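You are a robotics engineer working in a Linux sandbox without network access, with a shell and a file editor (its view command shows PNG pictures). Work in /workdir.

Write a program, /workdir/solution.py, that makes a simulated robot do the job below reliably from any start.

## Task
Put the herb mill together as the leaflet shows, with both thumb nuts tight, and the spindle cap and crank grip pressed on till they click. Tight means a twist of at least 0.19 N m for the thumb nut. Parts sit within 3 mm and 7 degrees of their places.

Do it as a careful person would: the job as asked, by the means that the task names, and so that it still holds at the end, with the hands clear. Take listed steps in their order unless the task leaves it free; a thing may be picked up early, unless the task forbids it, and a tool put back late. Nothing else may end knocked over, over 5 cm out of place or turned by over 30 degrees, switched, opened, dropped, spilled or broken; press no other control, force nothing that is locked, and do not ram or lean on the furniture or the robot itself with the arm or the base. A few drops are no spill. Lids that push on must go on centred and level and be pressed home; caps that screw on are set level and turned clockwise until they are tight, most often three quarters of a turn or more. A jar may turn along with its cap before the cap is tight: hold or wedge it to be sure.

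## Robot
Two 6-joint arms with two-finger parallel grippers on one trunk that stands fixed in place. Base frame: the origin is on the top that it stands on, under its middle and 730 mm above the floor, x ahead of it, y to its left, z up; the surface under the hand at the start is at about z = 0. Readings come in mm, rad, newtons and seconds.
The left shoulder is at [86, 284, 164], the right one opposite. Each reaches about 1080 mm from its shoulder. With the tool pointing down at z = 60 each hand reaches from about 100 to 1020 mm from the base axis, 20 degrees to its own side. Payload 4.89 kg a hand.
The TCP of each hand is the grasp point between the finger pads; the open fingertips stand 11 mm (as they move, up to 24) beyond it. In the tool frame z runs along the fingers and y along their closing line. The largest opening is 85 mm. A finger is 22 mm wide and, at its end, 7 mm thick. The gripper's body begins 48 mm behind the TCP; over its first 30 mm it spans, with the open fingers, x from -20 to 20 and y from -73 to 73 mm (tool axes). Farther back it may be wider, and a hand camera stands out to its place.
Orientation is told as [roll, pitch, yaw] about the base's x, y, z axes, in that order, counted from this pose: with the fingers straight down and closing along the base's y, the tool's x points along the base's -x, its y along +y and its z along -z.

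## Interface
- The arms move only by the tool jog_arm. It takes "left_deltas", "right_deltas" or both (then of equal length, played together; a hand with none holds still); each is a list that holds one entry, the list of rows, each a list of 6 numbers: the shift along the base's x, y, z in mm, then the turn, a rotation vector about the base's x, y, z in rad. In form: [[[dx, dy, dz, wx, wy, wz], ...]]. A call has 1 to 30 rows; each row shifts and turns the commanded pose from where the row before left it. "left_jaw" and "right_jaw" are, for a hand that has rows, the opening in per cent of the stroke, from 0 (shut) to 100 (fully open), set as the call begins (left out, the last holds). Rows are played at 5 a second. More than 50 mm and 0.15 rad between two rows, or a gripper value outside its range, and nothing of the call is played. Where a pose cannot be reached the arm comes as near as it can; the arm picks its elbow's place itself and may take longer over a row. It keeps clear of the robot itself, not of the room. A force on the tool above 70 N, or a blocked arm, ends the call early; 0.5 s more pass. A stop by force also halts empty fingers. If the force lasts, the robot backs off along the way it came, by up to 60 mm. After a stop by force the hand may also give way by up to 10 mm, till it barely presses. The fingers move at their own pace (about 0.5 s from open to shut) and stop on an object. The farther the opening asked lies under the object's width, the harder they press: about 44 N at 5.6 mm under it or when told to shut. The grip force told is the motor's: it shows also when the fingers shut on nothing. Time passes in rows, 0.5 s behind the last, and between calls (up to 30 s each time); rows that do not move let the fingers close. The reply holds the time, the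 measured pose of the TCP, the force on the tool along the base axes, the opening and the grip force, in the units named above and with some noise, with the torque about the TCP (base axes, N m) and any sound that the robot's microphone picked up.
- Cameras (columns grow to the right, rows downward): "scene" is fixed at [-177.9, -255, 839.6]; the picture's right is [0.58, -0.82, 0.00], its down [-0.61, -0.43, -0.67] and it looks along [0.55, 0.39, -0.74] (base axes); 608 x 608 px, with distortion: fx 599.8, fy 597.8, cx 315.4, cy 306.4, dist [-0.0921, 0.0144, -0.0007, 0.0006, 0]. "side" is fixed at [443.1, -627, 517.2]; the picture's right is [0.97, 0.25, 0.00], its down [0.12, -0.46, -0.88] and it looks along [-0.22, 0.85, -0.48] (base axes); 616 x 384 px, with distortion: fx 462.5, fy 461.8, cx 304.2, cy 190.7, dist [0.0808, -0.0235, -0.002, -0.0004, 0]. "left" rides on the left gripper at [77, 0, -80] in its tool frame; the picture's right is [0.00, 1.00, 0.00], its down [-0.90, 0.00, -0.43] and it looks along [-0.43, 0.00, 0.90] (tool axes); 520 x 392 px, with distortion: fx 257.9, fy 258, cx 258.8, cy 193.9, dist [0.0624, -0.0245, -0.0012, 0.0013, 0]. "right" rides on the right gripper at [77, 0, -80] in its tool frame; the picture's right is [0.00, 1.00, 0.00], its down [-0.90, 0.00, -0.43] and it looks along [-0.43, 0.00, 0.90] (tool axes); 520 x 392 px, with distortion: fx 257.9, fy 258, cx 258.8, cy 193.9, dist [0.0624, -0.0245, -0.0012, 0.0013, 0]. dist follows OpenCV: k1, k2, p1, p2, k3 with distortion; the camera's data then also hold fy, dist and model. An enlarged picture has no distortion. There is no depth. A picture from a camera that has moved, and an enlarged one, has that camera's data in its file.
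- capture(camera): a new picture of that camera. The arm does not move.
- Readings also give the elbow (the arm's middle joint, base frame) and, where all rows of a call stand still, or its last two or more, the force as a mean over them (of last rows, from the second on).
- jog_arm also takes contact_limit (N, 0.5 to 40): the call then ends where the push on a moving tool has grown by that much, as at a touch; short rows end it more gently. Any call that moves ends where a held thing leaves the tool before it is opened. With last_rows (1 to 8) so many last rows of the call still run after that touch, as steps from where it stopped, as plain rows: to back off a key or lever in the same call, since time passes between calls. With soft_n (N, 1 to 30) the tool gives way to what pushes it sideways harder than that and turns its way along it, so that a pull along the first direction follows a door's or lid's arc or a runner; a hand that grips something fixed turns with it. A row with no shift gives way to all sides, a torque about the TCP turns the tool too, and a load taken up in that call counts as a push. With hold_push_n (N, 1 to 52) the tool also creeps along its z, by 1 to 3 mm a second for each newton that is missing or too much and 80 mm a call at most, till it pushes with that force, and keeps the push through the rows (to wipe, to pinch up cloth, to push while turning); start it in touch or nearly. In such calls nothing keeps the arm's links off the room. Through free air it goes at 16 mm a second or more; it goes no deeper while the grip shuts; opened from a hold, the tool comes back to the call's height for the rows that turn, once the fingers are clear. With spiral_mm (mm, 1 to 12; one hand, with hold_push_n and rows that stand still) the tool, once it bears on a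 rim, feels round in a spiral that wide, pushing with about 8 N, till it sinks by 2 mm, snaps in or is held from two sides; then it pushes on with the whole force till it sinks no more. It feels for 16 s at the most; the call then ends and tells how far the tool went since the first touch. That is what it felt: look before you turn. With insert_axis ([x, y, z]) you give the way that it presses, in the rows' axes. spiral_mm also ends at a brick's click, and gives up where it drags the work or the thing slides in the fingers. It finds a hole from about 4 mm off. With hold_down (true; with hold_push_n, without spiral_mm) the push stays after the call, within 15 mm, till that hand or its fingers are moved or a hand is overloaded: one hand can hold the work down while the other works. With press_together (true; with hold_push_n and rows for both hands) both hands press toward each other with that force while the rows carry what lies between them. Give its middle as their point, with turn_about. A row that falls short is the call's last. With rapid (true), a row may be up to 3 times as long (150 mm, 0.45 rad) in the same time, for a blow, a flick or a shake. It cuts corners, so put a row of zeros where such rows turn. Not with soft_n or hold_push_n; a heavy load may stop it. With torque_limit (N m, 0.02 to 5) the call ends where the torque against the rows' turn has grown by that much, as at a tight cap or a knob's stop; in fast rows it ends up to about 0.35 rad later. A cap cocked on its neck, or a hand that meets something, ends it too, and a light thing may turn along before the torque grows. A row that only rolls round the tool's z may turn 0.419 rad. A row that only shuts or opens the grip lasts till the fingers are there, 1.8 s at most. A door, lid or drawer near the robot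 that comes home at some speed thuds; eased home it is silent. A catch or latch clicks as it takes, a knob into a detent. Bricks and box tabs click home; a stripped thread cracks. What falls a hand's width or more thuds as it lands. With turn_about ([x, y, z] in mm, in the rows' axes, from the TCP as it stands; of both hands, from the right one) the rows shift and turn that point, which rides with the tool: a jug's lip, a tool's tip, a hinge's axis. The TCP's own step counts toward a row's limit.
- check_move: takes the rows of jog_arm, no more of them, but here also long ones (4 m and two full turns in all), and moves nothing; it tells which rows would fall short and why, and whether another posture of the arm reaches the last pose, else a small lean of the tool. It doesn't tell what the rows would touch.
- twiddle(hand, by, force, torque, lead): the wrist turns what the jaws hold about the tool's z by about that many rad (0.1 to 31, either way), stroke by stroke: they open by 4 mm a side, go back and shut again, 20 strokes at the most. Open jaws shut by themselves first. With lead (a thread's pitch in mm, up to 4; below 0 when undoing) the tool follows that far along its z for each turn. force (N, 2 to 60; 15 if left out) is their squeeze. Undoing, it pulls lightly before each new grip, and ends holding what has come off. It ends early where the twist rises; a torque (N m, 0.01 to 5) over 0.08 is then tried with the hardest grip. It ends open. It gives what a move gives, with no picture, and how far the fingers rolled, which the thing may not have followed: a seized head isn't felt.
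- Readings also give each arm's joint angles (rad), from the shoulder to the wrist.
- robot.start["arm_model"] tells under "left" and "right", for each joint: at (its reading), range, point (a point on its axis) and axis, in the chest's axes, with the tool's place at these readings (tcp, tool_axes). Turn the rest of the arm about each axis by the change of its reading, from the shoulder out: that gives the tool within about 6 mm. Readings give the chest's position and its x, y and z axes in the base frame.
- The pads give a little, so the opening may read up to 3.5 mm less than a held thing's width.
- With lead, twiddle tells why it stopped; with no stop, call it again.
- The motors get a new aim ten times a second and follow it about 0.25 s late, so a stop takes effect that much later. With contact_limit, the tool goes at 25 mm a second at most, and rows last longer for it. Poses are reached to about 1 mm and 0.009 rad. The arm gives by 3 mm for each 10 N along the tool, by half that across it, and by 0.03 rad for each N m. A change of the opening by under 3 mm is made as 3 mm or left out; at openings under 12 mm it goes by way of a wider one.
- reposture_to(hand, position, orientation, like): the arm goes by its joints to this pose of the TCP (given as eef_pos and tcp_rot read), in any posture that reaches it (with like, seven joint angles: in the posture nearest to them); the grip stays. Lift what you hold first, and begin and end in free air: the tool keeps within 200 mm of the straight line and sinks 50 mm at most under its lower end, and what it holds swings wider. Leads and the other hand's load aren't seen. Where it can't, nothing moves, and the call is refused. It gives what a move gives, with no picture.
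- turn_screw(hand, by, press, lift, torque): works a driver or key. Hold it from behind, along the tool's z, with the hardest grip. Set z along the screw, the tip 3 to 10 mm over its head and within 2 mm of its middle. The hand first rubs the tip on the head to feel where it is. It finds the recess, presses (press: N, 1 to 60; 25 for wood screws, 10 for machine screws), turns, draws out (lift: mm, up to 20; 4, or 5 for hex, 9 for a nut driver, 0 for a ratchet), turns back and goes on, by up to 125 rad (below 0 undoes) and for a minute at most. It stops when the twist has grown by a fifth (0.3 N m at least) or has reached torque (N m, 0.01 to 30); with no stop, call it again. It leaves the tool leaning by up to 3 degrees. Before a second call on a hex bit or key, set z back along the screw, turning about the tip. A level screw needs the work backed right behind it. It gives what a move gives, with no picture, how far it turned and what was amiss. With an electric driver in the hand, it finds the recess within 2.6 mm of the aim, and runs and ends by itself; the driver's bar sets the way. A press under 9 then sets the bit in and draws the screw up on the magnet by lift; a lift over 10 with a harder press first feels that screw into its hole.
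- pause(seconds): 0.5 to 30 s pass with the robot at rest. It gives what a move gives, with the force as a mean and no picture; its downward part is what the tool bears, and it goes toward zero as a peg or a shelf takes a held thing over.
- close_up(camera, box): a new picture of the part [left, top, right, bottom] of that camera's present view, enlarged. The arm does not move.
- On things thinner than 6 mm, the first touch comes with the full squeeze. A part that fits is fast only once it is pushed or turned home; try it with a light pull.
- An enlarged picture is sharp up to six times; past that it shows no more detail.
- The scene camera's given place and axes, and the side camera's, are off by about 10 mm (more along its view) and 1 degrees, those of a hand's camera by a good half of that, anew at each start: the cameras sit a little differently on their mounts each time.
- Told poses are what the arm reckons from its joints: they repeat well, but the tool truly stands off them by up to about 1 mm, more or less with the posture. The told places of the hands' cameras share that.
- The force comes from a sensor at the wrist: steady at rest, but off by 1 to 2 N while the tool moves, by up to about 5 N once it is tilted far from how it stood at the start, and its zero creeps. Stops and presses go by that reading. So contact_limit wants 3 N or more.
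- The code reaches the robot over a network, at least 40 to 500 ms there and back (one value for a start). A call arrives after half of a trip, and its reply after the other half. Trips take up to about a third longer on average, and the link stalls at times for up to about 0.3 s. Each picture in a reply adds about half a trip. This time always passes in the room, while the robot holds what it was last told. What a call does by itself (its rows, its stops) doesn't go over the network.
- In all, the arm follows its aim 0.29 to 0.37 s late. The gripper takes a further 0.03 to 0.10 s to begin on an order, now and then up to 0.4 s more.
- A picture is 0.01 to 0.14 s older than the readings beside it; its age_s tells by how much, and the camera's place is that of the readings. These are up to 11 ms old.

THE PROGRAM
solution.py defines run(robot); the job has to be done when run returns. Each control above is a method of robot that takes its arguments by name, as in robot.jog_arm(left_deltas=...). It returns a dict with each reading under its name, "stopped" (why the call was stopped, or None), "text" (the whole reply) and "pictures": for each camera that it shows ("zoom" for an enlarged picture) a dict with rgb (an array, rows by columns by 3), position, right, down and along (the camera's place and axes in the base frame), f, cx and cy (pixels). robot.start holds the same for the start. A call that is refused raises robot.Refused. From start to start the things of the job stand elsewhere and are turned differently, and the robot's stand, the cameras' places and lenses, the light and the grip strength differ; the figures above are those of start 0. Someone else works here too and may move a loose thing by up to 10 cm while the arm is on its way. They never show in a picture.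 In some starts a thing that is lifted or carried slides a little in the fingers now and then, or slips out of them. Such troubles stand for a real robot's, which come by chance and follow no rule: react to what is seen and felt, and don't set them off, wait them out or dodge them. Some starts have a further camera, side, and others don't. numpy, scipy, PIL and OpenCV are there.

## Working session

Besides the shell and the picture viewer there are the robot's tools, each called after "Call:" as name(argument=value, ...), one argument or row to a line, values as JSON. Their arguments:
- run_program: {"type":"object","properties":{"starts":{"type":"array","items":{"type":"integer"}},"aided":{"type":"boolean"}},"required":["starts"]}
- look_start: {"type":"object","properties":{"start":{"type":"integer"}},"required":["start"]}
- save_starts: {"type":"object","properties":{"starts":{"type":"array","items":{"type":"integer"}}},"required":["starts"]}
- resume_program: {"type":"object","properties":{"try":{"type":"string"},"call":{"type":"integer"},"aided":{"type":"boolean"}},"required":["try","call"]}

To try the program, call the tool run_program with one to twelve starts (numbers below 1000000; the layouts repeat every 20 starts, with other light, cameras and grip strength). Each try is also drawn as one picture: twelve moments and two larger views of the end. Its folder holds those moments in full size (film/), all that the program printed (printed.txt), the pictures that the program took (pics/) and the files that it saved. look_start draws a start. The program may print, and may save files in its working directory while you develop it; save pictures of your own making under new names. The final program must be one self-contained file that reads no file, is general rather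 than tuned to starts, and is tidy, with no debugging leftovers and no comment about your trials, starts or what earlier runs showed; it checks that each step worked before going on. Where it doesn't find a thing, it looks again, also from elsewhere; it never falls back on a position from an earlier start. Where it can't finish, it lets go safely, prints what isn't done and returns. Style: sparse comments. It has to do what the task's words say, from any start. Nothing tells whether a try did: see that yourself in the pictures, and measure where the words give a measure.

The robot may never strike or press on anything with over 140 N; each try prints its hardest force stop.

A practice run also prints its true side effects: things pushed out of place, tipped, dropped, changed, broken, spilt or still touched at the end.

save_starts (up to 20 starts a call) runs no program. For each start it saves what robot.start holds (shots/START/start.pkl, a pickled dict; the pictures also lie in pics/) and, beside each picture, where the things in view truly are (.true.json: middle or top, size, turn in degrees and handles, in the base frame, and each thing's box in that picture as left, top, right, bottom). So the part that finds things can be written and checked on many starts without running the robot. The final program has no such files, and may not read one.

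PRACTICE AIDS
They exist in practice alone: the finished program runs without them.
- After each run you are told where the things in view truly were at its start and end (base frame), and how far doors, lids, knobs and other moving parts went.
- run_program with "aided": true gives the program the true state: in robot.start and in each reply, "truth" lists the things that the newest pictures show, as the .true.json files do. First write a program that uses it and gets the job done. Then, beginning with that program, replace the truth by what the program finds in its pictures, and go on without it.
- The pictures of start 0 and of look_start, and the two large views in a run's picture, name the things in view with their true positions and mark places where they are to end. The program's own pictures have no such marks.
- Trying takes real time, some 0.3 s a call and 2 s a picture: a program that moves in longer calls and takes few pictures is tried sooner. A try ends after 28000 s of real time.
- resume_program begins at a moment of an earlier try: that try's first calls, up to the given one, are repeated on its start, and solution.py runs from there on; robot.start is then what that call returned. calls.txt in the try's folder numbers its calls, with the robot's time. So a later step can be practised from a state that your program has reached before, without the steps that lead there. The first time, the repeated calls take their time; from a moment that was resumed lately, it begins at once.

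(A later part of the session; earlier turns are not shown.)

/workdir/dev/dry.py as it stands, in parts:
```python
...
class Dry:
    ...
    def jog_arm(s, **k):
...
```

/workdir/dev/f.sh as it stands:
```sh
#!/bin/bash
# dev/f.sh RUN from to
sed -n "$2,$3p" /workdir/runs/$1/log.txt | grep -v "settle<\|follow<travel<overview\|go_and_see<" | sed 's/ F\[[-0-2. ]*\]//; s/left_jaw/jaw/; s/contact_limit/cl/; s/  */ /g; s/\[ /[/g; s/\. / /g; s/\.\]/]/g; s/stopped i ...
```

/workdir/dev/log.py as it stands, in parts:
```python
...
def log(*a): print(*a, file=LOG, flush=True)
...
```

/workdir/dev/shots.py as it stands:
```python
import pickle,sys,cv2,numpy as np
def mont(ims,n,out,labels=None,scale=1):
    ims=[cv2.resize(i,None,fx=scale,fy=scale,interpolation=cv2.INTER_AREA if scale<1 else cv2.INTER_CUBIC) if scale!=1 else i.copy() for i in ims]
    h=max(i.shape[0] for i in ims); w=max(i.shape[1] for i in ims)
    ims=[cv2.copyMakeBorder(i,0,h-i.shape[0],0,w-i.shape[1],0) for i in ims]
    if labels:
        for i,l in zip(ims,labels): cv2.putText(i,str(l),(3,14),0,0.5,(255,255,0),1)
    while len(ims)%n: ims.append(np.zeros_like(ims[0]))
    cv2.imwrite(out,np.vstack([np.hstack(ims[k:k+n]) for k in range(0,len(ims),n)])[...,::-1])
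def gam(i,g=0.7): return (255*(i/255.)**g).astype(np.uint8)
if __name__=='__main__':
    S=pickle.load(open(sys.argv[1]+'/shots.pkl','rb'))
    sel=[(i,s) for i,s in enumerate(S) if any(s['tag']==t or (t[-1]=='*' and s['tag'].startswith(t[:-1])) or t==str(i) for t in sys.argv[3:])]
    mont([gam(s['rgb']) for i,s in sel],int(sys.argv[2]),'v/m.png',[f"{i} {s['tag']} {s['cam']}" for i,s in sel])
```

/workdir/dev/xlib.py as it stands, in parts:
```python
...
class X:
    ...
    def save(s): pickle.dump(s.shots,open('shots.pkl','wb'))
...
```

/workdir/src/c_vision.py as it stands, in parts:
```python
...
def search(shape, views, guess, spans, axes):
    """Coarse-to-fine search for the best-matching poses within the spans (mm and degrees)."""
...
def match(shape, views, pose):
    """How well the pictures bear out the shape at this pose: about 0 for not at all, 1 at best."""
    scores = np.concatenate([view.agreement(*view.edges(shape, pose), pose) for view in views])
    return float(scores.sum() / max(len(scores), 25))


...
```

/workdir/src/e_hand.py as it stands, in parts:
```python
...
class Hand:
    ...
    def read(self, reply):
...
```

```bash
cd /workdir; grep -n "^#47[0-9] \|^#51[0-2] " runs/032_start73/log.txt | cut -c1-60; a=$(grep -n "^#470 " runs/032_start73/log.txt | cut -d: -f1); dev/f.sh 032_start73 $a $((a+60)) 170; cat runs/032_start73/printed.txt | tail -30
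```

```text
528:#470 t670 screw_on<fit<run l [203.   16.5 126.8] [  0.  
530:#471 t672 set_opening<regrip<screw_on l [202.9  16.5 128
531:#472 t679 regrip<screw_on<fit l [202.9  16.3 128.1] [ 0.
532:#473 t682 regrip<screw_on<fit l [202.9  16.3 128. ] [  0
533:#474 t683 set_opening<regrip<screw_on l [202.8  16.2 128
534:#475 t689 screw_on<fit<run l [202.6  16.8 127.4] [  0.  
536:#476 t690 set_opening<regrip<screw_on l [202.6  16.8 127
537:#477 t696 regrip<screw_on<fit l [202.5  16.9 127.1] [  0
538:#478 t697 set_opening<regrip<screw_on l [202.5  16.9 127
539:#479 t699 tighten<screw_on<fit l [202.5  16.9 127.1] [ -
575:#510 t747 tighten<screw_on<fit l [202.8  16.5 127.7] [  
576:#511 t748 set_opening<screw_on<fit l [202.8  16.5 127.7]
577:#512 t750 rise<screw_on<fit l [202.7  17.  167. ] [  0. 
#470 t670 screw_on<fit<run l [203 16.5 126.8] [0 0 143] w24.8 g22 F[0 0 -3] torque_limit=0.11 
 TRUTH nut [203.0, 16.0, 105.0] yaw 166.0 tilt 0 z [94.0, 116.0]
#471 t672 set_opening<regrip<screw_on l [202.9 16.5 128.1] [0 0 143] w30.8 g0 jaw=36.5 
#472 t679 regrip<screw_on<fit l [202.9 16.3 128.1] [0 -0 19] w30.8 g0 
#473 t682 regrip<screw_on<fit l [202.9 16.3 128 ] [0 0 113] w30.8 g0 
#474 t683 set_opening<regrip<screw_on l [202.8 16.2 128 ] [0 -0 113] w24.8 g22 jaw=0 
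#475 t689 screw_on<fit<run l [202.6 16.8 127.4] [0 -0 -74] w24.8 g22 torque_limit=0.11  the torque grew by the amount asked; the commanded pose is now the measured one
 TRUTH nut [203.0, 16.0, 105.0] yaw -24.0 tilt 0 z [94.0, 116.0]
#476 t690 set_opening<regrip<screw_on l [202.6 16.8 127.4] [0 -0 -74] w30.8 g0 jaw=36.5 
#477 t696 regrip<screw_on<fit l [202.5 16.9 127.1] [0 -0 113] w30.8 g0 
#478 t697 set_opening<regrip<screw_on l [202.5 16.9 127.1] [-0 -0 113] w24.5 g22 jaw=0 
#479 t699 tighten<screw_on<fit l [202.5 16.9 127.1] [-0 0 109] w24.0 g22 M0.09 
 TRUTH nut [203.0, 16.0, 105.0] yaw -27.0 tilt 0 z [94.0, 116.0]
#480 t700 tighten<screw_on<fit l [202.5 16.9 127.1] [-0 0 105] w24.0 g22 M0.14 
 TRUTH nut [203.0, 16.0, 105.0] yaw -30.0 tilt 0 z [94.0, 116.0]
#481 t702 tighten<screw_on<fit l [202.5 16.9 127.1] [-0 0 101] w24.5 g22 M0.18 
 TRUTH nut [203.0, 16.0, 105.0] yaw -33.0 tilt 0 z [94.0, 116.0]
#482 t703 tighten<screw_on<fit l [202.6 16.9 127.1] [-0 0 97] w24.5 g22 M0.13 
#483 t705 tighten<screw_on<fit l [202.6 16.9 127.1] [-0 0 93] w24.8 g21 M0.17 
 TRUTH nut [203.0, 16.0, 105.0] yaw -36.0 tilt 0 z [94.0, 116.0]
#484 t706 tighten<screw_on<fit l [202.6 16.9 127.1] [-0 0 89] w24.8 g22 M0.12 
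#485 t708 tighten<screw_on<fit l [202.6 16.9 127 ] [-0 0 85] w24.8 g22 M0.14 
#486 t709 tighten<screw_on<fit l [202.6 16.9 127 ] [-0 0 81] w24.8 g22 M0.07 
#487 t711 tighten<screw_on<fit l [202.6 16.9 127 ] [-0 0 77] w24.8 g22 M0.03 
#488 t712 tighten<screw_on<fit l [202.6 16.9 127 ] [-0 0 73] w24.5 g22 M-0.02 
#489 t714 tighten<screw_on<fit l [202.7 16.9 127 ] [-0 0 69] w24.0 g22 M0.11 
#490 t715 tighten<screw_on<fit l [202.7 16.9 127 ] [-0 0 65] w24.5 g22 M0.17 
#491 t717 tighten<screw_on<fit l [202.7 16.9 127 ] [0 0 61] w24.8 g22 M0.12 
#492 t718 tighten<screw_on<fit l [202.8 17 126.9] [-0 0 57] w24.8 g22 M0.14 
#493 t720 tighten<screw_on<fit l [202.8 17 126.9] [-0 0 53] w24.8 g22 M0.12 
#494 t721 tighten<screw_on<fit l [202.8 16.9 126.9] [-0 0 49] w24.8 g21 M0.08 
#495 t723 tighten<screw_on<fit l [202.9 17 126.9] [0 0 45] w24.8 g22 M0.05 
#496 t725 tighten<screw_on<fit l [202.9 16.9 127.1] [0 0 41] w24.5 g22 M0.00 
#497 t726 tighten<screw_on<fit l [202.9 17 127.2] [-0 0 37] w24.0 g21 M0.13 
#498 t728 tighten<screw_on<fit l [203 17 127.3] [-0 0 33] w24.5 g22 M0.18 
#499 t729 tighten<screw_on<fit l [203 17 127.4] [-0 0 29] w24.8 g22 M0.13 
 TRUTH nut [203.0, 16.0, 105.0] yaw -39.0 tilt 0 z [94.0, 116.0]
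#500 t731 tighten<screw_on<fit l [202.9 16.9 127.6] [-0 0 25] w24.8 g22 M0.11 
#501 t732 tighten<screw_on<fit l [203 16.9 127.7] [-0 0 21] w24.8 g22 M0.08 
#502 t734 tighten<screw_on<fit l [203 16.9 127.9] [-0 0 17] w24.8 g22 M0.10 
#503 t735 tighten<screw_on<fit l [202.9 16.6 127.9] [-0 0 13] w24.8 g22 M0.05 
#504 t737 tighten<screw_on<fit l [202.9 16.6 128 ] [-0 0 9] w24.5 g22 M0.01 
#505 t739 tighten<screw_on<fit l [203 16.6 128 ] [-0 0 5] w24.5 g22 M0.04 
#506 t741 tighten<screw_on<fit l [203.1 16.6 127.8] [0 0 1] w24.5 g22 F[1 0 3] M0.12 
#507 t742 tighten<screw_on<fit l [202.7 16.6 127.7] [-0 -0 -3] w24.8 g22 M0.13 
#508 t744 tighten<screw_on<fit l [202.8 16.5 127.7] [-0 0 -7] w24.8 g22 M0.11 
#509 t745 tighten<screw_on<fit l [202.8 16.5 127.7] [0 -0 -11] w24.8 g22 M0.04 
#510 t747 tighten<screw_on<fit l [202.8 16.5 127.7] [0 -0 -15] w24.8 g22 M0.08 
#511 t748 set_opening<screw_on<fit l [202.8 16.5 127.7] [0 -0 -15] w30.8 g0 jaw=36.5 
#512 t750 rise<screw_on<fit l [202.7 17 167 ] [0 -0 -15] w31.2 g0 
== is_seated nut
#514 t751 follow<travel<go_and_see l [216 12.9 184.1] [0 -0 -15] w85.2 g0 jaw=100 
#518 t754 follow<travel<go_and_see l [301 -24.3 175.9] [0 20 -15] w85.2 g0 jaw=100 
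 fit126 measure_mill<is_seated housing q0.88 d[0.7 -0.1 0 0 0 -0.1] at [257.3 -11.9 0 ] yaw 152.3
 fit127 measure_mill<is_seated spindle q0.77 d[-0 -0 -0.1 0.1 -0.3 0 ] at [257.4 -11.9 47.9] yaw 152.2
 fit128 is_seated<fit nut q0.81 d[-0.3 -0.1 0 0.4 0.1 -0 ] at [202.7 16.8 93.8] yaw 152.3
 fit129 is_seated<fit nut q0.80 d[-0.4 0.1 -28.9 0.8 0.2 -0 ] at [202.7 16.6 93.9] yaw 152.3
 -> True
== screw_on nut
Trying again: it did not check out
Trying again: it did not check out
Trying again: the drawer is no longer where it was
The nut took a twist of 0.18 N m.
The nut took a twist of 0.23 N m.
The herb mill is together.
```

```bash
cd /workdir; for d in runs/03[0-2]_start*; do g=$(grep tighten $d/log.txt | head -1 | grep -o " g[0-9]*"); echo "$d $g $(grep 'twist of' $d/printed.txt | grep -o '0\.[0-9]*' | tr '\n' ' ')"; done; ls runs/032_start73; sed -n 505,512p runs/032_start73/calls.txt | cut -c1-200
```

```text
runs/030_start1  
runs/030_start10  g24 0.25 0.22 
runs/030_start2  g26 0.24 0.25 
runs/030_start23  g32 0.24 0.22 
runs/030_start33  
runs/030_start5  g27 0.31 0.34 
runs/030_start7  g40 0.30 0.32 
runs/030_start8  g38 0.38 0.32 
runs/031_start11  
runs/031_start12  g34 0.31 0.36 
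runs/031_start14  g35 0.31 0.30 
runs/031_start17  g26 0.21 0.21 
runs/031_start19  g31 0.30 0.26 
runs/031_start21  g33 0.30 0.31 
runs/031_start22  g32 0.32 0.25 
runs/031_start29  g40 0.38 0.30 
runs/031_start35  g42 0.33 0.29 
runs/031_start38  
runs/031_start53  g40 0.33 0.30 
runs/031_start56  g44 0.33 0.31 
runs/032_start24  g34 0.27 0.24 
runs/032_start25  g41 0.32 0.31 
runs/032_start26  g24 0.25 0.20 
runs/032_start27  g35 0.35 0.29 
runs/032_start28  g24 0.26 0.24 
runs/032_start30  g24 0.26 0.28 
runs/032_start31  g26 0.27 0.23 
runs/032_start34  g34 0.29 
runs/032_start42  g39 0.35 0.36 
runs/032_start43  
runs/032_start58  g32 0.31 0.30 
runs/032_start73  g22 0.18 0.23 
calls.txt
film
film.png
fits.pkl
log.txt
pics
printed.txt
solution.py
505 739.3 s jog_arm
506 740.8 s jog_arm
507 742.3 s jog_arm
508 743.7 s jog_arm
509 745.2 s jog_arm
510 746.7 s jog_arm
511 748.0 s jog_arm
512 749.5 s jog_arm
```

```bash
cd /workdir; mkdir -p dev/t; cat > dev/t/nutA.py <<'EOF'
import numpy as np
def run(robot):
    def nut(r):
        return [o['yaw'] for o in r['truth'] if o['name'] == 'thumb nut' and abs(o['centre'][0]-203) < 5], [(o['centre'], o['yaw']) for o in r['truth'] if o['name'] == 'mill housing']
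    def jog(rows, **k):
        return robot.jog_arm(left_deltas=[rows], **k)
    def show(tag, r):
        print(tag, 't%.1f' % r['clock'], r['left_eef_pos'], np.degrees(r['left_tcp_rot'][2]).round(), r['left_gripper_width'], r['left_grip_force'], r['left_ft_force'], 'M', r['left_moment'][2], nut(r), (r['stopped'] or '')[:50])
    Z = [0]*6
    def roll(deg, per):
        n = int(np.ceil(abs(deg)/per)); return [[0,0,0,0,0,np.radians(deg)/n]]*n
    r = jog([Z]); show('start', r)
    def back(r):
        jog([Z]*2, left_jaw=36.5)
        r = jog(roll(110 - np.degrees(r['left_tcp_rot'][2]), 8) + [Z])
        return jog([Z]*2, left_jaw=0)
    for per, limit in ((3, 0.19), (3, 0.22), (8, 0.22), (8, 0.25), (23, 0.25), (23, 0.3), (23, None), (23, None), (23, None)):
        r = back(r)
        r = jog(roll(-88, per), **({'torque_limit': limit} if limit else {}))
        show(f'per {per} limit {limit}', r)
EOF
cp dev/t/nutA.py solution.py
```

```text
(no output)
```

Call:
resume_program(
  try="032_start73",
  call=510,
  aided=true,
)

```text
start 73: the program ran to its end; ended at 810 s after 37 calls; force stops 0; side effects: hm nut1 is still touched; picture: runs/034_start73/film.png
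truly, at the start (base frame, mm): mill housing middle [142.0, 128.0, 52.0], turned 167.0 degrees; catch drawer middle [186.0, 268.0, 19.0], turned 94.0 degrees; spindle middle [381.0, 314.0, 59.0], turned -71.0 degrees; burr spring middle [318.0, -26.0, 6.0], turned 132.0 degrees; cone burr middle [285.0, 456.0, 10.0], turned -45.0 degrees; ring burr middle [212.0, 425.0, 15.0], turned 138.0 degrees; hopper middle [478.0, -152.0, 21.0], turned -92.0 degrees; crank middle [407.0, 77.0, 10.0], turned -135.0 degrees; thumb nut middle [385.0, -138.0, 11.0], turned 74.0 degrees; thumb nut middle [404.0, -13.0, 11.0], turned -16.0 degrees; spindle cap middle [233.0, -172.0, 8.0], turned 3.0 degrees; crank grip middle [458.0, -27.0, 16.0], turned -130.0 degrees; cornflower tea packet middle [460.0, -272.0, 10.0], turned -90.0 degrees; marigold tea packet middle [360.0, -272.0, 10.0], turned -90.0 degrees; leaflet middle [631.0, 109.0, 133.0], turned -90.0 degrees; cream mailer left lid wing middle [497.0, -437.0, 2.0], turned to 0.0 degrees (shut 90.0, open 0.0)
truly, at the end (base frame, mm): mill housing middle [263.0, -1.0, 52.0], turned 152.0 degrees; catch drawer middle [266.0, 4.0, 29.0], turned 152.0 degrees; spindle middle [257.0, -12.0, 103.0], turned -29.0 degrees; burr spring middle [257.0, -12.0, 72.0], turned 131.0 degrees; cone burr middle [258.0, -11.0, 88.0], turned -51.0 degrees; ring burr middle [257.0, -12.0, 75.0], turned 139.0 degrees; hopper middle [257.0, -11.0, 111.0], turned -28.0 degrees; crank middle [407.0, 77.0, 10.0], turned -135.0 degrees; thumb nut middle [385.0, -138.0, 11.0], turned 74.0 degrees; thumb nut middle [203.0, 18.0, 105.0], turned -43.0 degrees; spindle cap middle [233.0, -172.0, 8.0], turned 3.0 degrees; crank grip middle [458.0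, -27.0, 16.0], turned -130.0 degrees; cream mailer left back ear middle [411.0, -425.0, 2.0], turned to 0.0 degrees (shut 90.0, open 0.0); cream mailer back wall middle [412.0, -540.0, 2.0], turned to -0.0 degrees (shut 90.0, open 0.0); cream mailer middle [327.0, -540.0, 2.0], turned -90.0 degrees; cream mailer left outer wall middle [327.0, -418.0, 2.0], turned to -0.0 degrees (shut 90.0, open 0.0)
truly, parts that move: cream mailer left lid wing turns from 90 (shut) to 0 (open) degrees: 0 at the start, 0 to 0 on the way, 0 at the end; cream mailer left back ear turns from 90 (shut) to 0 (open) degrees: 0 at the start, 0 to 0 on the way, 0 at the end; cream mailer back wall turns from 90 (shut) to 0 (open) degrees: -0 at the start, -0 to -0 on the way, -0 at the end; cream mailer left outer wall turns from 90 (shut) to 0 (open) degrees: -0 at the start, -0 to -0 on the way, -0 at the end; cream mailer left inner wall turns from 90 (shut) to 0 (open) degrees: 0 at the start, 0 to 0 on the way, 0 at the end
start t747.6 [202.9, 16.5, 127.6] -15.0 24.8 21.8 [0.4, -0.2, 0.2] M 0.02 ([-40.0], [([263.0, -1.0, 52.0], 152.0)]) 
per 3 limit 0.19 t756.6 [202.6, 17.0, 127.8] 95.0 24.0 21.6 [0.5, 0.1, 0.2] M -0.19 ([-40.0], [([263.0, -1.0, 52.0], 152.0)]) stopped in row 7 (left hand): the torque grew by t
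per 3 limit 0.22 t762.8 [202.6, 16.8, 127.4] 95.0 24.0 22.0 [0.6, 0.3, -0.1] M -0.22 ([-40.0], [([263.0, -1.0, 52.0], 152.0)]) stopped in row 8 (left hand): the torque grew by t
per 8 limit 0.22 t768.0 [202.5, 16.4, 127.5] 93.0 24.5 21.6 [0.3, 0.4, 0.2] M -0.15 ([-40.0], [([263.0, -1.0, 52.0], 152.0)]) stopped in row 3 (left hand): the torque grew by t
per 8 limit 0.25 t773.5 [202.5, 16.4, 127.5] 93.0 24.5 21.8 [0.6, 0.2, 0.0] M -0.15 ([-40.0], [([263.0, -1.0, 52.0], 152.0)]) stopped in row 3 (left hand): the torque grew by t
per 23 limit 0.25 t779.5 [201.6, 16.7, 127.4] 23.0 24.8 22.1 [-2.1, 3.5, 0.8] M 0.16 ([-40.0], [([263.0, -1.0, 52.0], 152.0)]) 
per 23 limit 0.3 t787.4 [201.9, 16.9, 127.0] 22.0 24.8 22.0 [-0.7, 0.9, -0.1] M 0.13 ([-41.0], [([263.0, -1.0, 52.0], 152.0)]) 
per 23 limit None t794.6 [201.6, 17.1, 127.7] 22.0 24.8 21.9 [-1.3, 4.0, 0.8] M 0.17 ([-41.0], [([263.0, -1.0, 52.0], 152.0)]) 
per 23 limit None t802.4 [201.9, 17.2, 127.1] 22.0 24.8 21.4 [-1.6, 3.9, 0.9] M 0.19 ([-43.0], [([263.0, -1.0, 52.0], 152.0)]) 
per 23 limit None t809.9 [201.9, 17.3, 127.2] 22.0 24.8 21.4 [-2.8, 3.8, 1.0] M 0.19 ([-43.0], [([263.0, -1.0, 52.0], 152.0)])
```

```bash
cd /workdir; for r in 032_start42 032_start25 031_start56 031_start17 032_start26; do echo $r; python3 - $r <<'EOF'
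import sys,re
out=[];on=False
for l in open(f'/workdir/runs/{sys.argv[1]}/log.txt'):
    if 'torque grew' in l: out.append('\n  |stop');on=True
    elif on and 'tighten' in l: out.append(re.search(r'M(-?[\d.]+)',l)[1])
    elif on and 'TRUTH nut' in l: out.append('['+re.search(r'yaw (-?\d+)',l)[1]+']')
    elif 'rise<' in l: on=False
print(' '.join(out))
EOF
done
```

```text
032_start42

  |stop [127] 0.25 [124] 0.19 0.14 0.09 -0.03 0.08 0.22 0.29 [119] 0.35 
  |stop [-109] 0.05 0.08 [-113] 0.06 [-116] 0.13 [-120] 0.12 [-123] 0.09 [-127] 0.16 [-130] 0.20 0.23 [-135] 0.36 [-138]
032_start25

  |stop [141] 0.04 0.04 0.16 [138] 0.17 [135] 0.18 [132] 0.21 [129] 0.28 [126] 0.32 [123] 
  |stop [81] 0.04 [78] 0.12 0.04 0.04 0.19 0.15 [73] 0.26 [70] 0.29 [67] 0.27 [64] 0.27 0.28 0.18 0.16 0.09 0.00 0.20 0.29 0.31 [61]
031_start56

  |stop [135] 0.06 [131] 0.07 [128] 0.13 [124] 0.16 [120] 0.22 0.19 0.07 0.07 0.00 0.20 [117] 0.24 0.29 [113] 0.25 0.24 0.21 0.11 0.04 [110] -0.02 0.17 0.24 0.24 0.19 0.25 0.15 0.07 0.01 0.17 0.24 0.33 
  |stop [-40] 0.07 [-44] 0.20 [-48] 0.21 [-52] 0.22 [-56] 0.23 0.20 0.14 0.11 0.05 0.00 0.19 0.29 0.28 [-59] 0.18 0.13 0.15 0.05 0.08 0.21 0.31
031_start17

  |stop [133] 0.04 [129] 0.10 [126] 0.14 0.10 0.05 -0.04 0.12 0.15 [123] 0.18 [120] 0.19 0.17 [117] 0.13 0.11 0.10 0.06 0.10 0.17 0.19 0.19 0.14 0.09 0.05 0.05 0.08 0.18 0.21 0.16 0.15 0.09 0.09 -0.06 0.11 
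  |stop [24] 0.06 [115] [20] 0.08 [17] 0.13 [13] 0.13 [9] 0.21 [6] 0.17 0.10 [3] 0.16 0.12 0.09 0.07 0.10 0.16 0.15 0.20 0.10 0.06 0.04 0.00 0.10 0.14 0.15 0.16 0.11 0.08 0.07 [0] 0.01 0.09 0.13 0.19 0.14 0.12
032_start26

  |stop [-94] 0.04 0.05 0.10 [-97] 0.10 [-100] 0.11 [-103] 0.11 [-106] 0.11 0.24 [-110] 0.16 0.11 0.12 0.09 0.03 0.14 0.20 0.19 0.15 0.14 0.09 0.09 0.03 0.15 0.25 [-113] 0.16 0.19 0.10 0.11 0.09 0.01 0.13 0.16 0.12 
  |stop 0.10 0.05 [2] 0.05 0.06 [-2] 0.10 [-6] 0.13 [-9] 0.15 [-12] 0.12 [-15] 0.18 [-18] 0.20 [-21] 0.15 0.15 0.12 0.11 0.09 0.00 0.19 0.19 0.11 0.13 0.09 0.11 0.04 0.06 0.12 0.12 [-24] 0.15 0.17 0.05 0.06 0.06 0.14
```

```bash
cd /workdir; cat > dev/t/nutB.py <<'EOF'
import numpy as np
def run(robot):
    def nut(r):
        return [(o['centre'], o['yaw']) for o in r['truth'] if o['name'] == 'thumb nut' and abs(o['centre'][0]-203) < 9], [(o['centre'], o['yaw']) for o in r['truth'] if o['name'] == 'mill housing']
    def jog(rows, **k):
        return robot.jog_arm(left_deltas=[rows], **k)
    def show(tag, r):
        print(tag, 't%.1f' % r['clock'], r['left_eef_pos'], np.degrees(r['left_tcp_rot'][2]).round(), r['left_gripper_width'], r['left_grip_force'], r['left_ft_force'], 'M', r['left_moment'][2], nut(r), (r['stopped'] or '')[:50])
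    Z = [0]*6
    def roll(deg, per):
        n = int(np.ceil(abs(deg)/per)); return [[0,0,0,0,0,np.radians(deg)/n]]*n
    r = jog([Z]); show('start', r)
    jog([Z]*2, left_jaw=36.5)
    r = jog([[0,0,9,0,0,0]]*2 + roll(125, 8) + [Z])
    r = jog([Z]*3, left_jaw=17); show('narrow', r)
    r = jog([[0,0,-2,0,0,0]]*6, contact_limit=5); show('touch', r)
    for force in (25, 40, 50):
        r = jog([Z]*6, hold_push_n=force); show('press %d' % force, r)
        for k in range(5):
            r = jog(roll(-6, 3), hold_push_n=force); show('  roll', r)
EOF
cp dev/t/nutB.py solution.py
```

```text
(no output)
```

Call:
resume_program(
  try="032_start73",
  call=510,
  aided=true,
)

```text
start 73: the program ran to its end; ended at 779 s after 23 calls; force stops 0; side effects: hm nut1 is still touched; picture: runs/035_start73/film.png
truly, at the start (base frame, mm): mill housing middle [142.0, 128.0, 52.0], turned 167.0 degrees; catch drawer middle [186.0, 268.0, 19.0], turned 94.0 degrees; spindle middle [381.0, 314.0, 59.0], turned -71.0 degrees; burr spring middle [318.0, -26.0, 6.0], turned 132.0 degrees; cone burr middle [285.0, 456.0, 10.0], turned -45.0 degrees; ring burr middle [212.0, 425.0, 15.0], turned 138.0 degrees; hopper middle [478.0, -152.0, 21.0], turned -92.0 degrees; crank middle [407.0, 77.0, 10.0], turned -135.0 degrees; thumb nut middle [385.0, -138.0, 11.0], turned 74.0 degrees; thumb nut middle [404.0, -13.0, 11.0], turned -16.0 degrees; spindle cap middle [233.0, -172.0, 8.0], turned 3.0 degrees; crank grip middle [458.0, -27.0, 16.0], turned -130.0 degrees; cornflower tea packet middle [460.0, -272.0, 10.0], turned -90.0 degrees; marigold tea packet middle [360.0, -272.0, 10.0], turned -90.0 degrees; leaflet middle [631.0, 109.0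, 133.0], turned -90.0 degrees; cream mailer left lid wing middle [497.0, -437.0, 2.0], turned to 0.0 degrees (shut 90.0, open 0.0)
truly, at the end (base frame, mm): mill housing middle [264.0, -1.0, 52.0], turned 152.0 degrees; spindle middle [258.0, -12.0, 103.0], turned -28.0 degrees; cone burr middle [258.0, -12.0, 88.0], turned -51.0 degrees; ring burr middle [257.0, -12.0, 75.0], turned 140.0 degrees; hopper middle [258.0, -12.0, 111.0], turned -28.0 degrees; crank middle [407.0, 77.0, 10.0], turned -135.0 degrees; thumb nut middle [385.0, -138.0, 11.0], turned 74.0 degrees; thumb nut middle [203.0, 17.0, 105.0], turned -40.0 degrees; spindle cap middle [233.0, -172.0, 8.0], turned 3.0 degrees; crank grip middle [458.0, -27.0, 16.0], turned -130.0 degrees; cream mailer left back ear middle [411.0, -425.0, 2.0], turned to 0.0 degrees (shut 90.0, open 0.0); cream mailer back wall middle [412.0, -540.0, 2.0], turned to -0.0 degrees (shut 90.0, open 0.0); cream mailer middle [327.0, -540.0, 2.0], turned -90.0 degrees; cream mailer left outer wall middle [327.0, -418.0, 2.0], turned to -0.0 degrees (shut 90.0, open 0.0); cream mailer left wall top middle [327.0, -385.0, 2.0], turned to 0.0 degrees (shut 90.0, open 0.0); cream mailer left lid wing middle [497.0, -437.0, 2.0], turned to 0.0 degrees (shut 90.0, open 0.0)
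truly, parts that move: cream mailer left lid wing turns from 90 (shut) to 0 (open) degrees: 0 at the start, 0 to 0 on the way, 0 at the end; cream mailer left back ear turns from 90 (shut) to 0 (open) degrees: 0 at the start, 0 to 0 on the way, 0 at the end; cream mailer back wall turns from 90 (shut) to 0 (open) degrees: -0 at the start, -0 to -0 on the way, -0 at the end; cream mailer left outer wall turns from 90 (shut) to 0 (open) degrees: -0 at the start, -0 to -0 on the way, -0 at the end; cream mailer left wall top turns from 90 (shut) to 0 (open) degrees: 0 at the start, 0 to 0 on the way, 0 at the end
59.4 [203.0, 16.3, 139.9] 104.0 14.0 0.4 [-0.8, 3.0, 24.2] M 0.07 ([([203.0, 16.0, 105.0], -40.0)], [([263.0, -1.0, 52.0], 152.0)]) 
  roll t760.5 [203.4, 16.0, 140.0] 98.0 14.5 0.2 [-1.8, 2.9, 23.9] M 0.19 ([([203.0, 16.0, 105.0], -40.0)], [([263.0, -1.0, 52.0], 152.0)]) 
  roll t761.7 [203.3, 15.2, 139.8] 92.0 14.5 0.7 [0.1, -0.5, 22.0] M 0.16 ([([203.0, 16.0, 105.0], -40.0)], [([263.0, -1.0, 52.0], 152.0)]) 
  roll t762.8 [203.2, 14.7, 139.8] 86.0 14.8 0.8 [-1.8, -2.3, 24.8] M 0.15 ([([203.0, 17.0, 105.0], -40.0)], [([263.0, -1.0, 52.0], 152.0)]) 
  roll t763.9 [203.1, 14.5, 139.8] 80.0 14.8 1.3 [-2.7, -2.2, 25.1] M 0.18 ([([203.0, 17.0, 105.0], -40.0)], [([263.0, -1.0, 52.0], 152.0)]) 
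press 40 t765.8 [203.3, 14.4, 139.8] 80.0 15.2 2.0 [-4.3, 1.0, 40.7] M 0.08 ([([203.0, 17.0, 105.0], -40.0)], [([263.0, -1.0, 52.0], 152.0)]) 
  roll t766.9 [202.8, 13.7, 139.6] 74.0 15.2 2.6 [-4.6, -2.8, 40.5] M 0.27 ([([203.0, 17.0, 105.0], -40.0)], [([263.0, -1.0, 52.0], 152.0)]) 
  roll t767.9 [202.2, 13.0, 140.0] 68.0 15.5 2.6 [-6.6, -4.2, 40.1] M 0.32 ([([203.0, 17.0, 105.0], -40.0)], [([263.0, -1.0, 52.0], 152.0)]) 
  roll t769.0 [201.8, 12.6, 139.9] 62.0 16.0 4.1 [-9.0, -5.4, 39.8] M 0.35 ([([203.0, 17.0, 105.0], -40.0)], [([263.0, -1.0, 52.0], 152.0)]) 
  roll t770.1 [200.8, 12.5, 139.8] 56.0 15.2 2.1 [-10.1, -6.3, 40.4] M 0.35 ([([203.0, 17.0, 105.0], -40.0)], [([264.0, -1.0, 52.0], 152.0)]) 
  roll t771.3 [200.9, 12.4, 140.0] 53.0 14.0 0.0 [0.4, -0.3, 2.0] M -0.02 ([([203.0, 17.0, 105.0], -40.0)], [([264.0, -1.0, 52.0], 152.0)]) stopped in row 2 (left hand): the held thing left 
press 50 t773.1 [201.3, 11.5, 139.7] 52.0 16.5 3.8 [-2.0, 8.2, 49.5] M 0.0 ([([203.0, 17.0, 105.0], -40.0)], [([264.0, -1.0, 52.0], 152.0)]) 
  roll t774.2 [200.3, 10.7, 139.9] 47.0 16.5 5.1 [-6.4, 4.3, 49.4] M 0.33 ([([203.0, 17.0, 105.0], -40.0)], [([264.0, -1.0, 52.0], 152.0)]) 
  roll t775.3 [199.6, 10.3, 139.7] 41.0 16.5 4.5 [-10.0, 3.0, 50.0] M 0.35 ([([203.0, 17.0, 105.0], -40.0)], [([264.0, -1.0, 52.0], 152.0)]) 
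  roll t776.4 [198.3, 10.3, 139.7] 35.0 16.5 4.7 [-12.5, 1.3, 49.4] M 0.38 ([([203.0, 17.0, 105.0], -40.0)], [([264.0, -1.0, 52.0], 152.0)]) 
  roll t777.6 [197.9, 10.0, 140.0] 32.0 14.5 0.9 [0.9, -1.0, 3.4] M -0.03 ([([203.0, 17.0, 105.0], -40.0)], [([264.0, -1.0, 52.0], 152.0)]) stopped in row 2 (left hand): the held thing left 
  roll t778.6 [197.5, 9.3, 139.8] 26.0 15.5 3.3 [-5.7, 2.7, 33.9] M 0.19 ([([203.0, 17.0, 105.0], -40.0)], [([264.0, -1.0, 52.0], 152.0)])
```

```bash
cd /workdir; cat > dev/t/nutC.py <<'EOF'
import numpy as np
def run(robot):
    def nut(r):
        return [o['yaw'] for o in r['truth'] if o['name'] == 'thumb nut' and abs(o['centre'][0]-203) < 9]
    def jog(rows, **k):
        return robot.jog_arm(left_deltas=[rows], **k)
    Z = [0]*6
    def roll(deg, per):
        n = int(np.ceil(abs(deg)/per)); return [[0,0,0,0,0,np.radians(deg)/n]]*n
    r = jog([Z])
    def back(r):
        jog([Z]*2, left_jaw=36.5)
        r = jog(roll(110 - np.degrees(r['left_tcp_rot'][2]), 8) + [Z])
        print('free', [jog(roll(-1, 3))['left_moment'][2] for _ in range(8)])
        return jog([Z]*2, left_jaw=0)
    for per, n in ((4, 30), (7, 17), (2.5, 30)):
        r = back(r); out = []
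        for k in range(n):
            r = jog(roll(-per, 8)); out.append('%.2f' % r['left_moment'][2])
        print(per, ' '.join(out), nut(r), r['clock'])
EOF
cp dev/t/nutC.py solution.py
```

```text
(no output)
```

Call:
resume_program(
  try="032_start73",
  call=510,
  aided=true,
)

```text
start 73: the program ran to its end; ended at 858 s after 111 calls; force stops 0; side effects: hm nut1 is still touched; picture: runs/036_start73/film.png
truly, at the start (base frame, mm): mill housing middle [142.0, 128.0, 52.0], turned 167.0 degrees; catch drawer middle [186.0, 268.0, 19.0], turned 94.0 degrees; spindle middle [381.0, 314.0, 59.0], turned -71.0 degrees; burr spring middle [318.0, -26.0, 6.0], turned 132.0 degrees; cone burr middle [285.0, 456.0, 10.0], turned -45.0 degrees; ring burr middle [212.0, 425.0, 15.0], turned 138.0 degrees; hopper middle [478.0, -152.0, 21.0], turned -92.0 degrees; crank middle [407.0, 77.0, 10.0], turned -135.0 degrees; thumb nut middle [385.0, -138.0, 11.0], turned 74.0 degrees; thumb nut middle [404.0, -13.0, 11.0], turned -16.0 degrees; spindle cap middle [233.0, -172.0, 8.0], turned 3.0 degrees; crank grip middle [458.0, -27.0, 16.0], turned -130.0 degrees; cornflower tea packet middle [460.0, -272.0, 10.0], turned -90.0 degrees; marigold tea packet middle [360.0, -272.0, 10.0], turned -90.0 degrees; leaflet middle [631.0, 109.0, 133.0], turned -90.0 degrees; cream mailer left lid wing middle [497.0, -437.0, 2.0], turned to 0.0 degrees (shut 90.0, open 0.0)
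truly, at the end (base frame, mm): mill housing middle [263.0, -1.0, 52.0], turned 152.0 degrees; spindle middle [258.0, -12.0, 103.0], turned -28.0 degrees; cone burr middle [258.0, -12.0, 88.0], turned -51.0 degrees; ring burr middle [257.0, -12.0, 75.0], turned 140.0 degrees; hopper middle [257.0, -12.0, 111.0], turned -28.0 degrees; crank middle [407.0, 77.0, 10.0], turned -135.0 degrees; thumb nut middle [385.0, -138.0, 11.0], turned 74.0 degrees; thumb nut middle [203.0, 17.0, 105.0], turned -45.0 degrees; spindle cap middle [233.0, -172.0, 8.0], turned 3.0 degrees; crank grip middle [458.0, -27.0, 16.0], turned -130.0 degrees; cream mailer left back ear middle [411.0, -425.0, 2.0], turned to 0.0 degrees (shut 90.0, open 0.0); cream mailer back wall middle [412.0, -540.0, 2.0], turned to -0.0 degrees (shut 90.0, open 0.0); cream mailer middle [327.0, -540.0, 2.0], turned -90.0 degrees; cream mailer left outer wall middle [327.0, -418.0, 2.0], turned to -0.0 degrees (shut 90.0, open 0.0); cream mailer left wall top middle [327.0, -385.0, 2.0], turned to 0.0 degrees (shut 90.0, open 0.0); cream mailer left lid wing middle [497.0, -437.0, 2.0], turned to 0.0 degrees (shut 90.0, open 0.0)
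truly, parts that move: cream mailer left lid wing turns from 90 (shut) to 0 (open) degrees: 0 at the start, 0 to 0 on the way, 0 at the end; cream mailer left back ear turns from 90 (shut) to 0 (open) degrees: 0 at the start, 0 to 0 on the way, 0 at the end; cream mailer back wall turns from 90 (shut) to 0 (open) degrees: -0 at the start, -0 to -0 on the way, -0 at the end; cream mailer left outer wall turns from 90 (shut) to 0 (open) degrees: -0 at the start, -0 to -0 on the way, -0 at the end; cream mailer left wall top turns from 90 (shut) to 0 (open) degrees: 0 at the start, 0 to 0 on the way, 0 at the end
free [-0.02, -0.04, -0.02, -0.01, -0.03, -0.03, -0.02, -0.03]
4 0.05 0.23 0.25 0.17 0.15 0.13 0.08 0.04 0.12 0.23 0.22 0.18 0.18 0.12 0.09 0.02 0.17 0.22 0.22 0.17 0.16 0.11 0.07 0.10 0.21 0.27 0.18 0.16 0.15 0.11 [-42.0] 788.3
free [-0.01, -0.01, -0.01, -0.01, -0.03, 0.0, 0.01, -0.02]
7 0.04 0.20 0.17 0.12 0.02 0.23 0.17 0.15 0.04 0.15 0.20 0.13 0.09 0.05 0.18 0.15 0.11 [-44.0] 817.1
free [-0.02, -0.04, -0.04, -0.01, -0.01, 0.0, -0.01, -0.02]
2.5 0.09 0.04 0.05 0.18 0.26 0.28 0.22 0.17 0.18 0.17 0.12 0.10 0.07 0.06 0.01 0.15 0.20 0.25 0.23 0.21 0.19 0.16 0.13 0.10 0.10 0.06 0.03 0.14 0.19 0.31 [-45.0] 857.7
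```

```bash
cd /workdir; python3 - <<'EOF'
import glob,re
for d in sorted(glob.glob('runs/0[23]*_start*')):
    try: L=open(d+'/log.txt').read().split('\n')
    except: continue
    for i,l in enumerate(L):
        if l.startswith('!!') and ('slipped' in l or 'shifted' in l) and not L[i-1].startswith('!!'):
            kind=re.search(r'the (\w+) (slipped|has)',l)[1]
            j=max(k for k in range(i) if L[k].startswith('#') and ' l [' in L[k])
            m=re.match(r'#(\d+) t(\d+) (\S+) l \[([^\]]*)\]',L[j])
            tr=[x.strip() for x in L[j:i+60] if f'TRUTH {kind}' in x][:2]
            print(d[5:],kind,'SLIP' if 'slipped' in l else 'shift',m[1],'t'+m[2],m[3][:28],'z',m[4].split()[-1],'|',re.sub(r'TRUTH \w+ |\.0','',' ; '.join(tr))[:120])
EOF
```

```text
029_start20 hopper SLIP 326 t488 rise<lift<fetch z 77.8 | [459, -96, 61] yaw -87 tilt 0 z [39, 82] ; [373, 121, 184] yaw -76 tilt 0 z [163, 205]
029_start3 drawer shift 211 t290 rise<set_down<check_hold z 64.7 | 
029_start4 drawer shift 212 t385 rise<set_down<check_hold z 62.2 | [230, 79, 58] yaw 91 tilt 0 z [39, 77] ; [233, 79, 46] yaw 90 tilt 4 z [23, 70]
029_start4 drawer shift 235 t423 rise<set_down<check_hold z 62.1 | [232, 79, 59] yaw 90 tilt 0 z [40, 78] ; [439, 234, 52] yaw 84 tilt 1 z [32, 72]
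029_start4 drawer shift 255 t458 rise<set_down<check_hold z 61.4 | [234, 79, 48] yaw 90 tilt 4 z [25, 71] ; [234, 78, 19] yaw 90 tilt 0 z [0, 38]
029_start4 drawer shift 275 t492 rise<set_down<check_hold z 62. | [234, 78, 59] yaw 90 tilt 0 z [40, 78] ; [431, 234, 31] yaw 84 tilt 0 z [11, 50]
029_start4 ring shift 461 t769 rise<set_down<check_hold z 67.6 | [261, 80, 55] yaw -79 tilt 0 z [40, 70] ; [325, 246, 75] yaw -85 tilt 0 z [60, 90]
030_start23 cone SLIP 282 t529 rise<lift<fetch z 64.9 | [476, -129, 10] yaw -105 tilt 0 z [0, 20] ; [477, -129, 49] yaw -105 tilt 0 z [39, 59]
031_start11 drawer shift 107 t163 rise<set_down<check_hold z 72. | [221, 328, 59] yaw -135 tilt 0 z [40, 78] ; [249, 249, 44] yaw -45 tilt 0 z [25, 64]
031_start14 crank shift 514 t950 rise<set_down<check_hold z 56.5 | [291, 266, 49] yaw 91 tilt 0 z [40, 59] ; [393, 122, 173] yaw 34 tilt 0 z [163, 182]
032_start28 ring SLIP 176 t190 follow<travel<set_down z 68.9 | [440, 288, 15] yaw -175 tilt 0 z [0, 30]
032_start28 hopper SLIP 491 t628 rise<lift<fetch z 77.3 | [561, -193, 21] yaw -180 tilt 0 z [0, 42] ; [561, -193, 60] yaw -180 tilt 0 z [39, 81]
032_start31 drawer shift 132 t184 rise<set_down<check_hold z 76.4 | [200, 350, 58] yaw -89 tilt 0 z [39, 77] ; [248, 249, 51] yaw -45 tilt 0 z [32, 70]
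032_start31 drawer shift 236 t334 rise<set_down<check_hold z 64.5 | [242, 279, 59] yaw 45 tilt 0 z [40, 78] ; [271, 278, 52] yaw 45 tilt 0 z [33, 71]
032_start31 drawer SLIP 269 t381 rise<lift<fetch z 69.4 | [271, 277, 19] yaw 45 tilt 0 z [0, 38] ; [271, 277, 59] yaw 45 tilt 0 z [40, 78]
032_start34 nut SLIP 449 t676 follow<travel<approach z 121. | [67, -135, 13] yaw -163 tilt 90 z [-5, 30] ; [-29, -165, 13] yaw 17 tilt 90 z [-5, 30]
032_start43 nut SLIP 83 t114 follow<travel<set_down z 86.5 | [146, 30, 13] yaw 166 tilt 90 z [-2, 27]
032_start58 drawer SLIP 236 t368 follow<travel<approach z 98.1 | [148, -85, 19] yaw 85 tilt 0 z [0, 38] ; [148, -85, 58] yaw 85 tilt 0 z [39, 77]
032_start58 crank SLIP 841 t1417 follow<travel<approach z 146.7 | [391, 74, 10] yaw -148 tilt 0 z [0, 19] ; [391, 74, 50] yaw -149 tilt 0 z [40, 59]
032_start58 cap SLIP 973 t1590 follow<travel<approach z 103.5 | [354, 158, 10] yaw 139 tilt 87 z [-4, 24] ; [356, 157, 10] yaw 137 tilt 90 z [-4, 24]
```

```bash
cd /workdir; cat dev/fits.py dev/lib.py | head -120; grep -n "candidates cap\|inspect.*cap" runs/032_start58/log.txt | head -20; grep -n "candidates nut\|inspect.* nut" runs/032_start43/log.txt | head -20
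```

```text
"""python3 dev/fits.py RUN ncols scale idx... : fitted outlines of logged fits"""
from lib import *
def fits(run): return pickle.load(open(run+'/fits.pkl','rb'))
def unpack(p):
    bl=[(P,SHAPES[k] if isinstance(k,str) else fingers_shape(2*(abs(k)-3.7))) for P,k in p['blockers']]
    return View(dict(p,rgb=cv2.imdecode(p['jpg'],1)),p['pose'],bl)
if __name__=='__main__':
    S=fits(sys.argv[1]);ims=[];lab=[]
    for a in sys.argv[4:]:
        raw=a.endswith('r');s=S[int(a.rstrip('r'))]
        for p in s['views']: ims.append(overlay(unpack(p),[] if raw else [(SHAPES[s['kind']],s['pose'])]));lab.append(a+' '+s['tag'])
    mont(ims,int(sys.argv[2]),'/workdir/v/m.png',lab,float(sys.argv[3]))
import glob,pickle,sys,json,time
sys.path.insert(0,'/workdir/dev')
from shots import mont,gam
for _f in sorted(glob.glob('/workdir/src/*.py')): exec(compile(open(_f).read(),_f,'exec'))
np.set_printoptions(suppress=True,precision=2,linewidth=200)
def overlay(view,items,scale=1):
    im=cv2.resize(gam(view.rgb),None,fx=scale,fy=scale,interpolation=cv2.INTER_CUBIC)
    for shape,pose in items:
        p,t=view.edges(shape,pose)
        if not len(p): continue
        for u,a in zip(view.trace(p,t,pose)[0],view.agreement(p,t,pose)):
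            cv2.circle(im,tuple(np.round(((u+.5)*scale-.5)*16).astype(int)),12,(0,255,255) if a>.3 else (255,0,255),-1,cv2.LINE_AA,4)
    return im
39:   candidates cap 0.78@439,190 0.63@452,523 0.36@392,-304 0.25@75,229
48:   fit18 inspect<identify cap q0.42 d[ 0.3 -0.1  0.   0.   0.   0. ] at [452.7 522.2   0. ] yaw 0.0
56:   fit23 inspect<identify cap q0.16 d[ 3.2 -2.6  0.   0.   0.   0. ] at [411.8  59.2   0. ] yaw 0.0
998:   fit183 inspect<identify cap q0.35 d[1.4 0.1 0.  0.  0.  0. ] at [418.7  90.1   0. ] yaw -148.4
1136:   fit213 inspect<see cap q0.83 d[-0.5 -1.3  0.   0.   0.   0. ] at [438.5 188.3   0. ] yaw 0.0
1156:   candidates cap 0.61@356,154 0.39@362,191 0.29@276,318 0.28@358,170
1159:   fit218 inspect<identify cap q0.30 d[-0.3  2.3  0.   0.   0.   0. ] at [355.4 156.1   0. ] yaw 0.0
1164:   fit221 inspect<identify cap q0.24 d[-0.5 -2.1  0.   0.   0.   0. ] at [361.7 188.9   0. ] yaw 0.0
1192:   candidates cap 0.44@355,157 0.30@647,-284 0.30@393,-304 0.28@722,-242
1193:   candidates cap 0.44@355,157 0.30@647,-284 0.30@393,-304 0.28@722,-242
1196:   fit226 inspect<identify cap q0.24 d[-0.5 -1.7  0.   0.   0.   0. ] at [354.1 155.2   0. ] yaw 0.0
1201:   fit229 inspect<identify cap q0.16 d[4.4 3.1 0.  0.  0.  0. ] at [ 651.3 -281.3    0. ] yaw 0.0
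1228:   candidates cap 0.54@355,157 0.27@399,-303 0.25@727,-243 0.20@410,-279
1229:   candidates cap 0.54@355,157 0.27@399,-303 0.25@727,-243 0.20@410,-279
1232:   fit233 inspect<identify cap q0.23 d[ 1.  -0.6  0.   0.   0.   0. ] at [356.2 156.8   0. ] yaw 0.0
1240:   candidates cap 0.63@356,153 0.31@361,187 0.25@261,331 0.00@200,335
1243:   fit237 inspect<identify cap q0.28 d[-0.  -0.5  0.   0.   0.   0. ] at [356.4 153.    0. ] yaw 0.0
1248:   fit240 inspect<identify cap q0.22 d[-0.6  2.   0.   0.   0.   0. ] at [360.6 189.4   0. ] yaw 0.0
1276:   candidates cap 0.44@354,157 0.31@722,450 0.31@652,-287 0.24@726,-240
1277:   candidates cap 0.44@354,157 0.31@722,450 0.31@652,-287 0.24@726,-240
37:   candidates nut 0.88@79,82 0.80@201,8 0.53@256,-145 0.43@130,-116
38:   candidates nut 0.80@201,8 0.53@256,-145 0.43@130,-116 0.39@57,279
48:   fit18 inspect<identify nut q0.14 d[ 2.6 -2.   0.   0.   0.   0. ] at [136.9  61.9   0. ] yaw 0.0
55:   fit23 inspect<identify nut q0.38 d[-0.9  0.7  0.   0.   0.   0. ] at [ 130.  -116.8    0. ] yaw 0.0
88:   fit31 inspect<see nut q0.70 d[ 0.  -0.8  0.   0.   0.   0. ] at [78.6 81.6  0. ] yaw 0.0
116:   candidates nut 0.51@147,31 0.33@71,20 0.23@247,-113 0.19@153,-102
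119:   fit38 inspect<identify nut q0.20 d[-0.3 -0.5  0.   0.   0.   0. ] at [147.   30.8   0. ] yaw 0.0
124:   fit41 inspect<identify nut q0.15 d[-4.  -5.7  0.   0.   0.   0. ] at [66.6 14.3  0. ] yaw 0.0
155:   candidates nut 0.35@617,-158 0.33@146,31 0.32@590,-137 0.27@586,-167
156:   candidates nut 0.35@617,-158 0.33@146,31 0.32@590,-137 0.27@586,-167
159:   fit46 inspect<identify nut q0.04 d[ 0.6 -3.2  0.   0.   0.   0. ] at [ 617.8 -161.7    0. ] yaw 0.0
164:   fit49 inspect<identify nut q0.19 d[ 1.3 -0.7  0.   0.   0.   0. ] at [146.9  30.6   0. ] yaw 0.0
169:   fit52 inspect<identify nut q0.05 d[-2.  -1.9  0.   0.   0.   0. ] at [ 588.3 -138.6    0. ] yaw 0.0
200:   candidates nut 0.44@152,30 0.32@588,-115 0.30@145,31 0.28@549,-306
201:   candidates nut 0.44@152,30 0.32@588,-115 0.30@145,31 0.28@549,-306
204:   fit57 inspect<identify nut q0.22 d[-4.2  0.7  0.   0.   0.   0. ] at [147.6  31.1   0. ] yaw 0.0
209:   fit60 inspect<identify nut q0.06 d[ 3.5 -1.9  0.   0.   0.   0. ] at [ 591.1 -117.2    0. ] yaw 0.0
224:   candidates nut 0.46@150,31 0.38@72,22 0.24@154,-97 0.24@269,-12
227:   fit65 inspect<identify nut q0.20 d[-2.9 -0.3  0.   0.   0.   0. ] at [147.2  30.3   0. ] yaw 0.0
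232:   fit68 inspect<identify nut q0.10 d[-5.4 -5.4  0.   0.   0.   0. ] at [66.1 16.8  0. ] yaw 0.0
```

```bash
cd /workdir; python3 dev/fits.py runs/032_start58 4 0.5 217r 218r 213r 226r; cp v/m.png v/m1.png; python3 dev/fits.py runs/032_start43 4 0.5 37r 38r 31r 49r; cp v/m.png v/m2.png; python3 -c "
from PIL import Image
a=Image.open('/workdir/v/m1.png');b=Image.open('/workdir/v/m2.png');print(a.size,b.size)
c=Image.new('RGB',(max(a.width,b.width),a.height+b.height));c.paste(a,(0,0));c.paste(b,(0,a.height));c.save('/workdir/v/m.png')"
```

```text
(1040, 392) (1040, 392)
```

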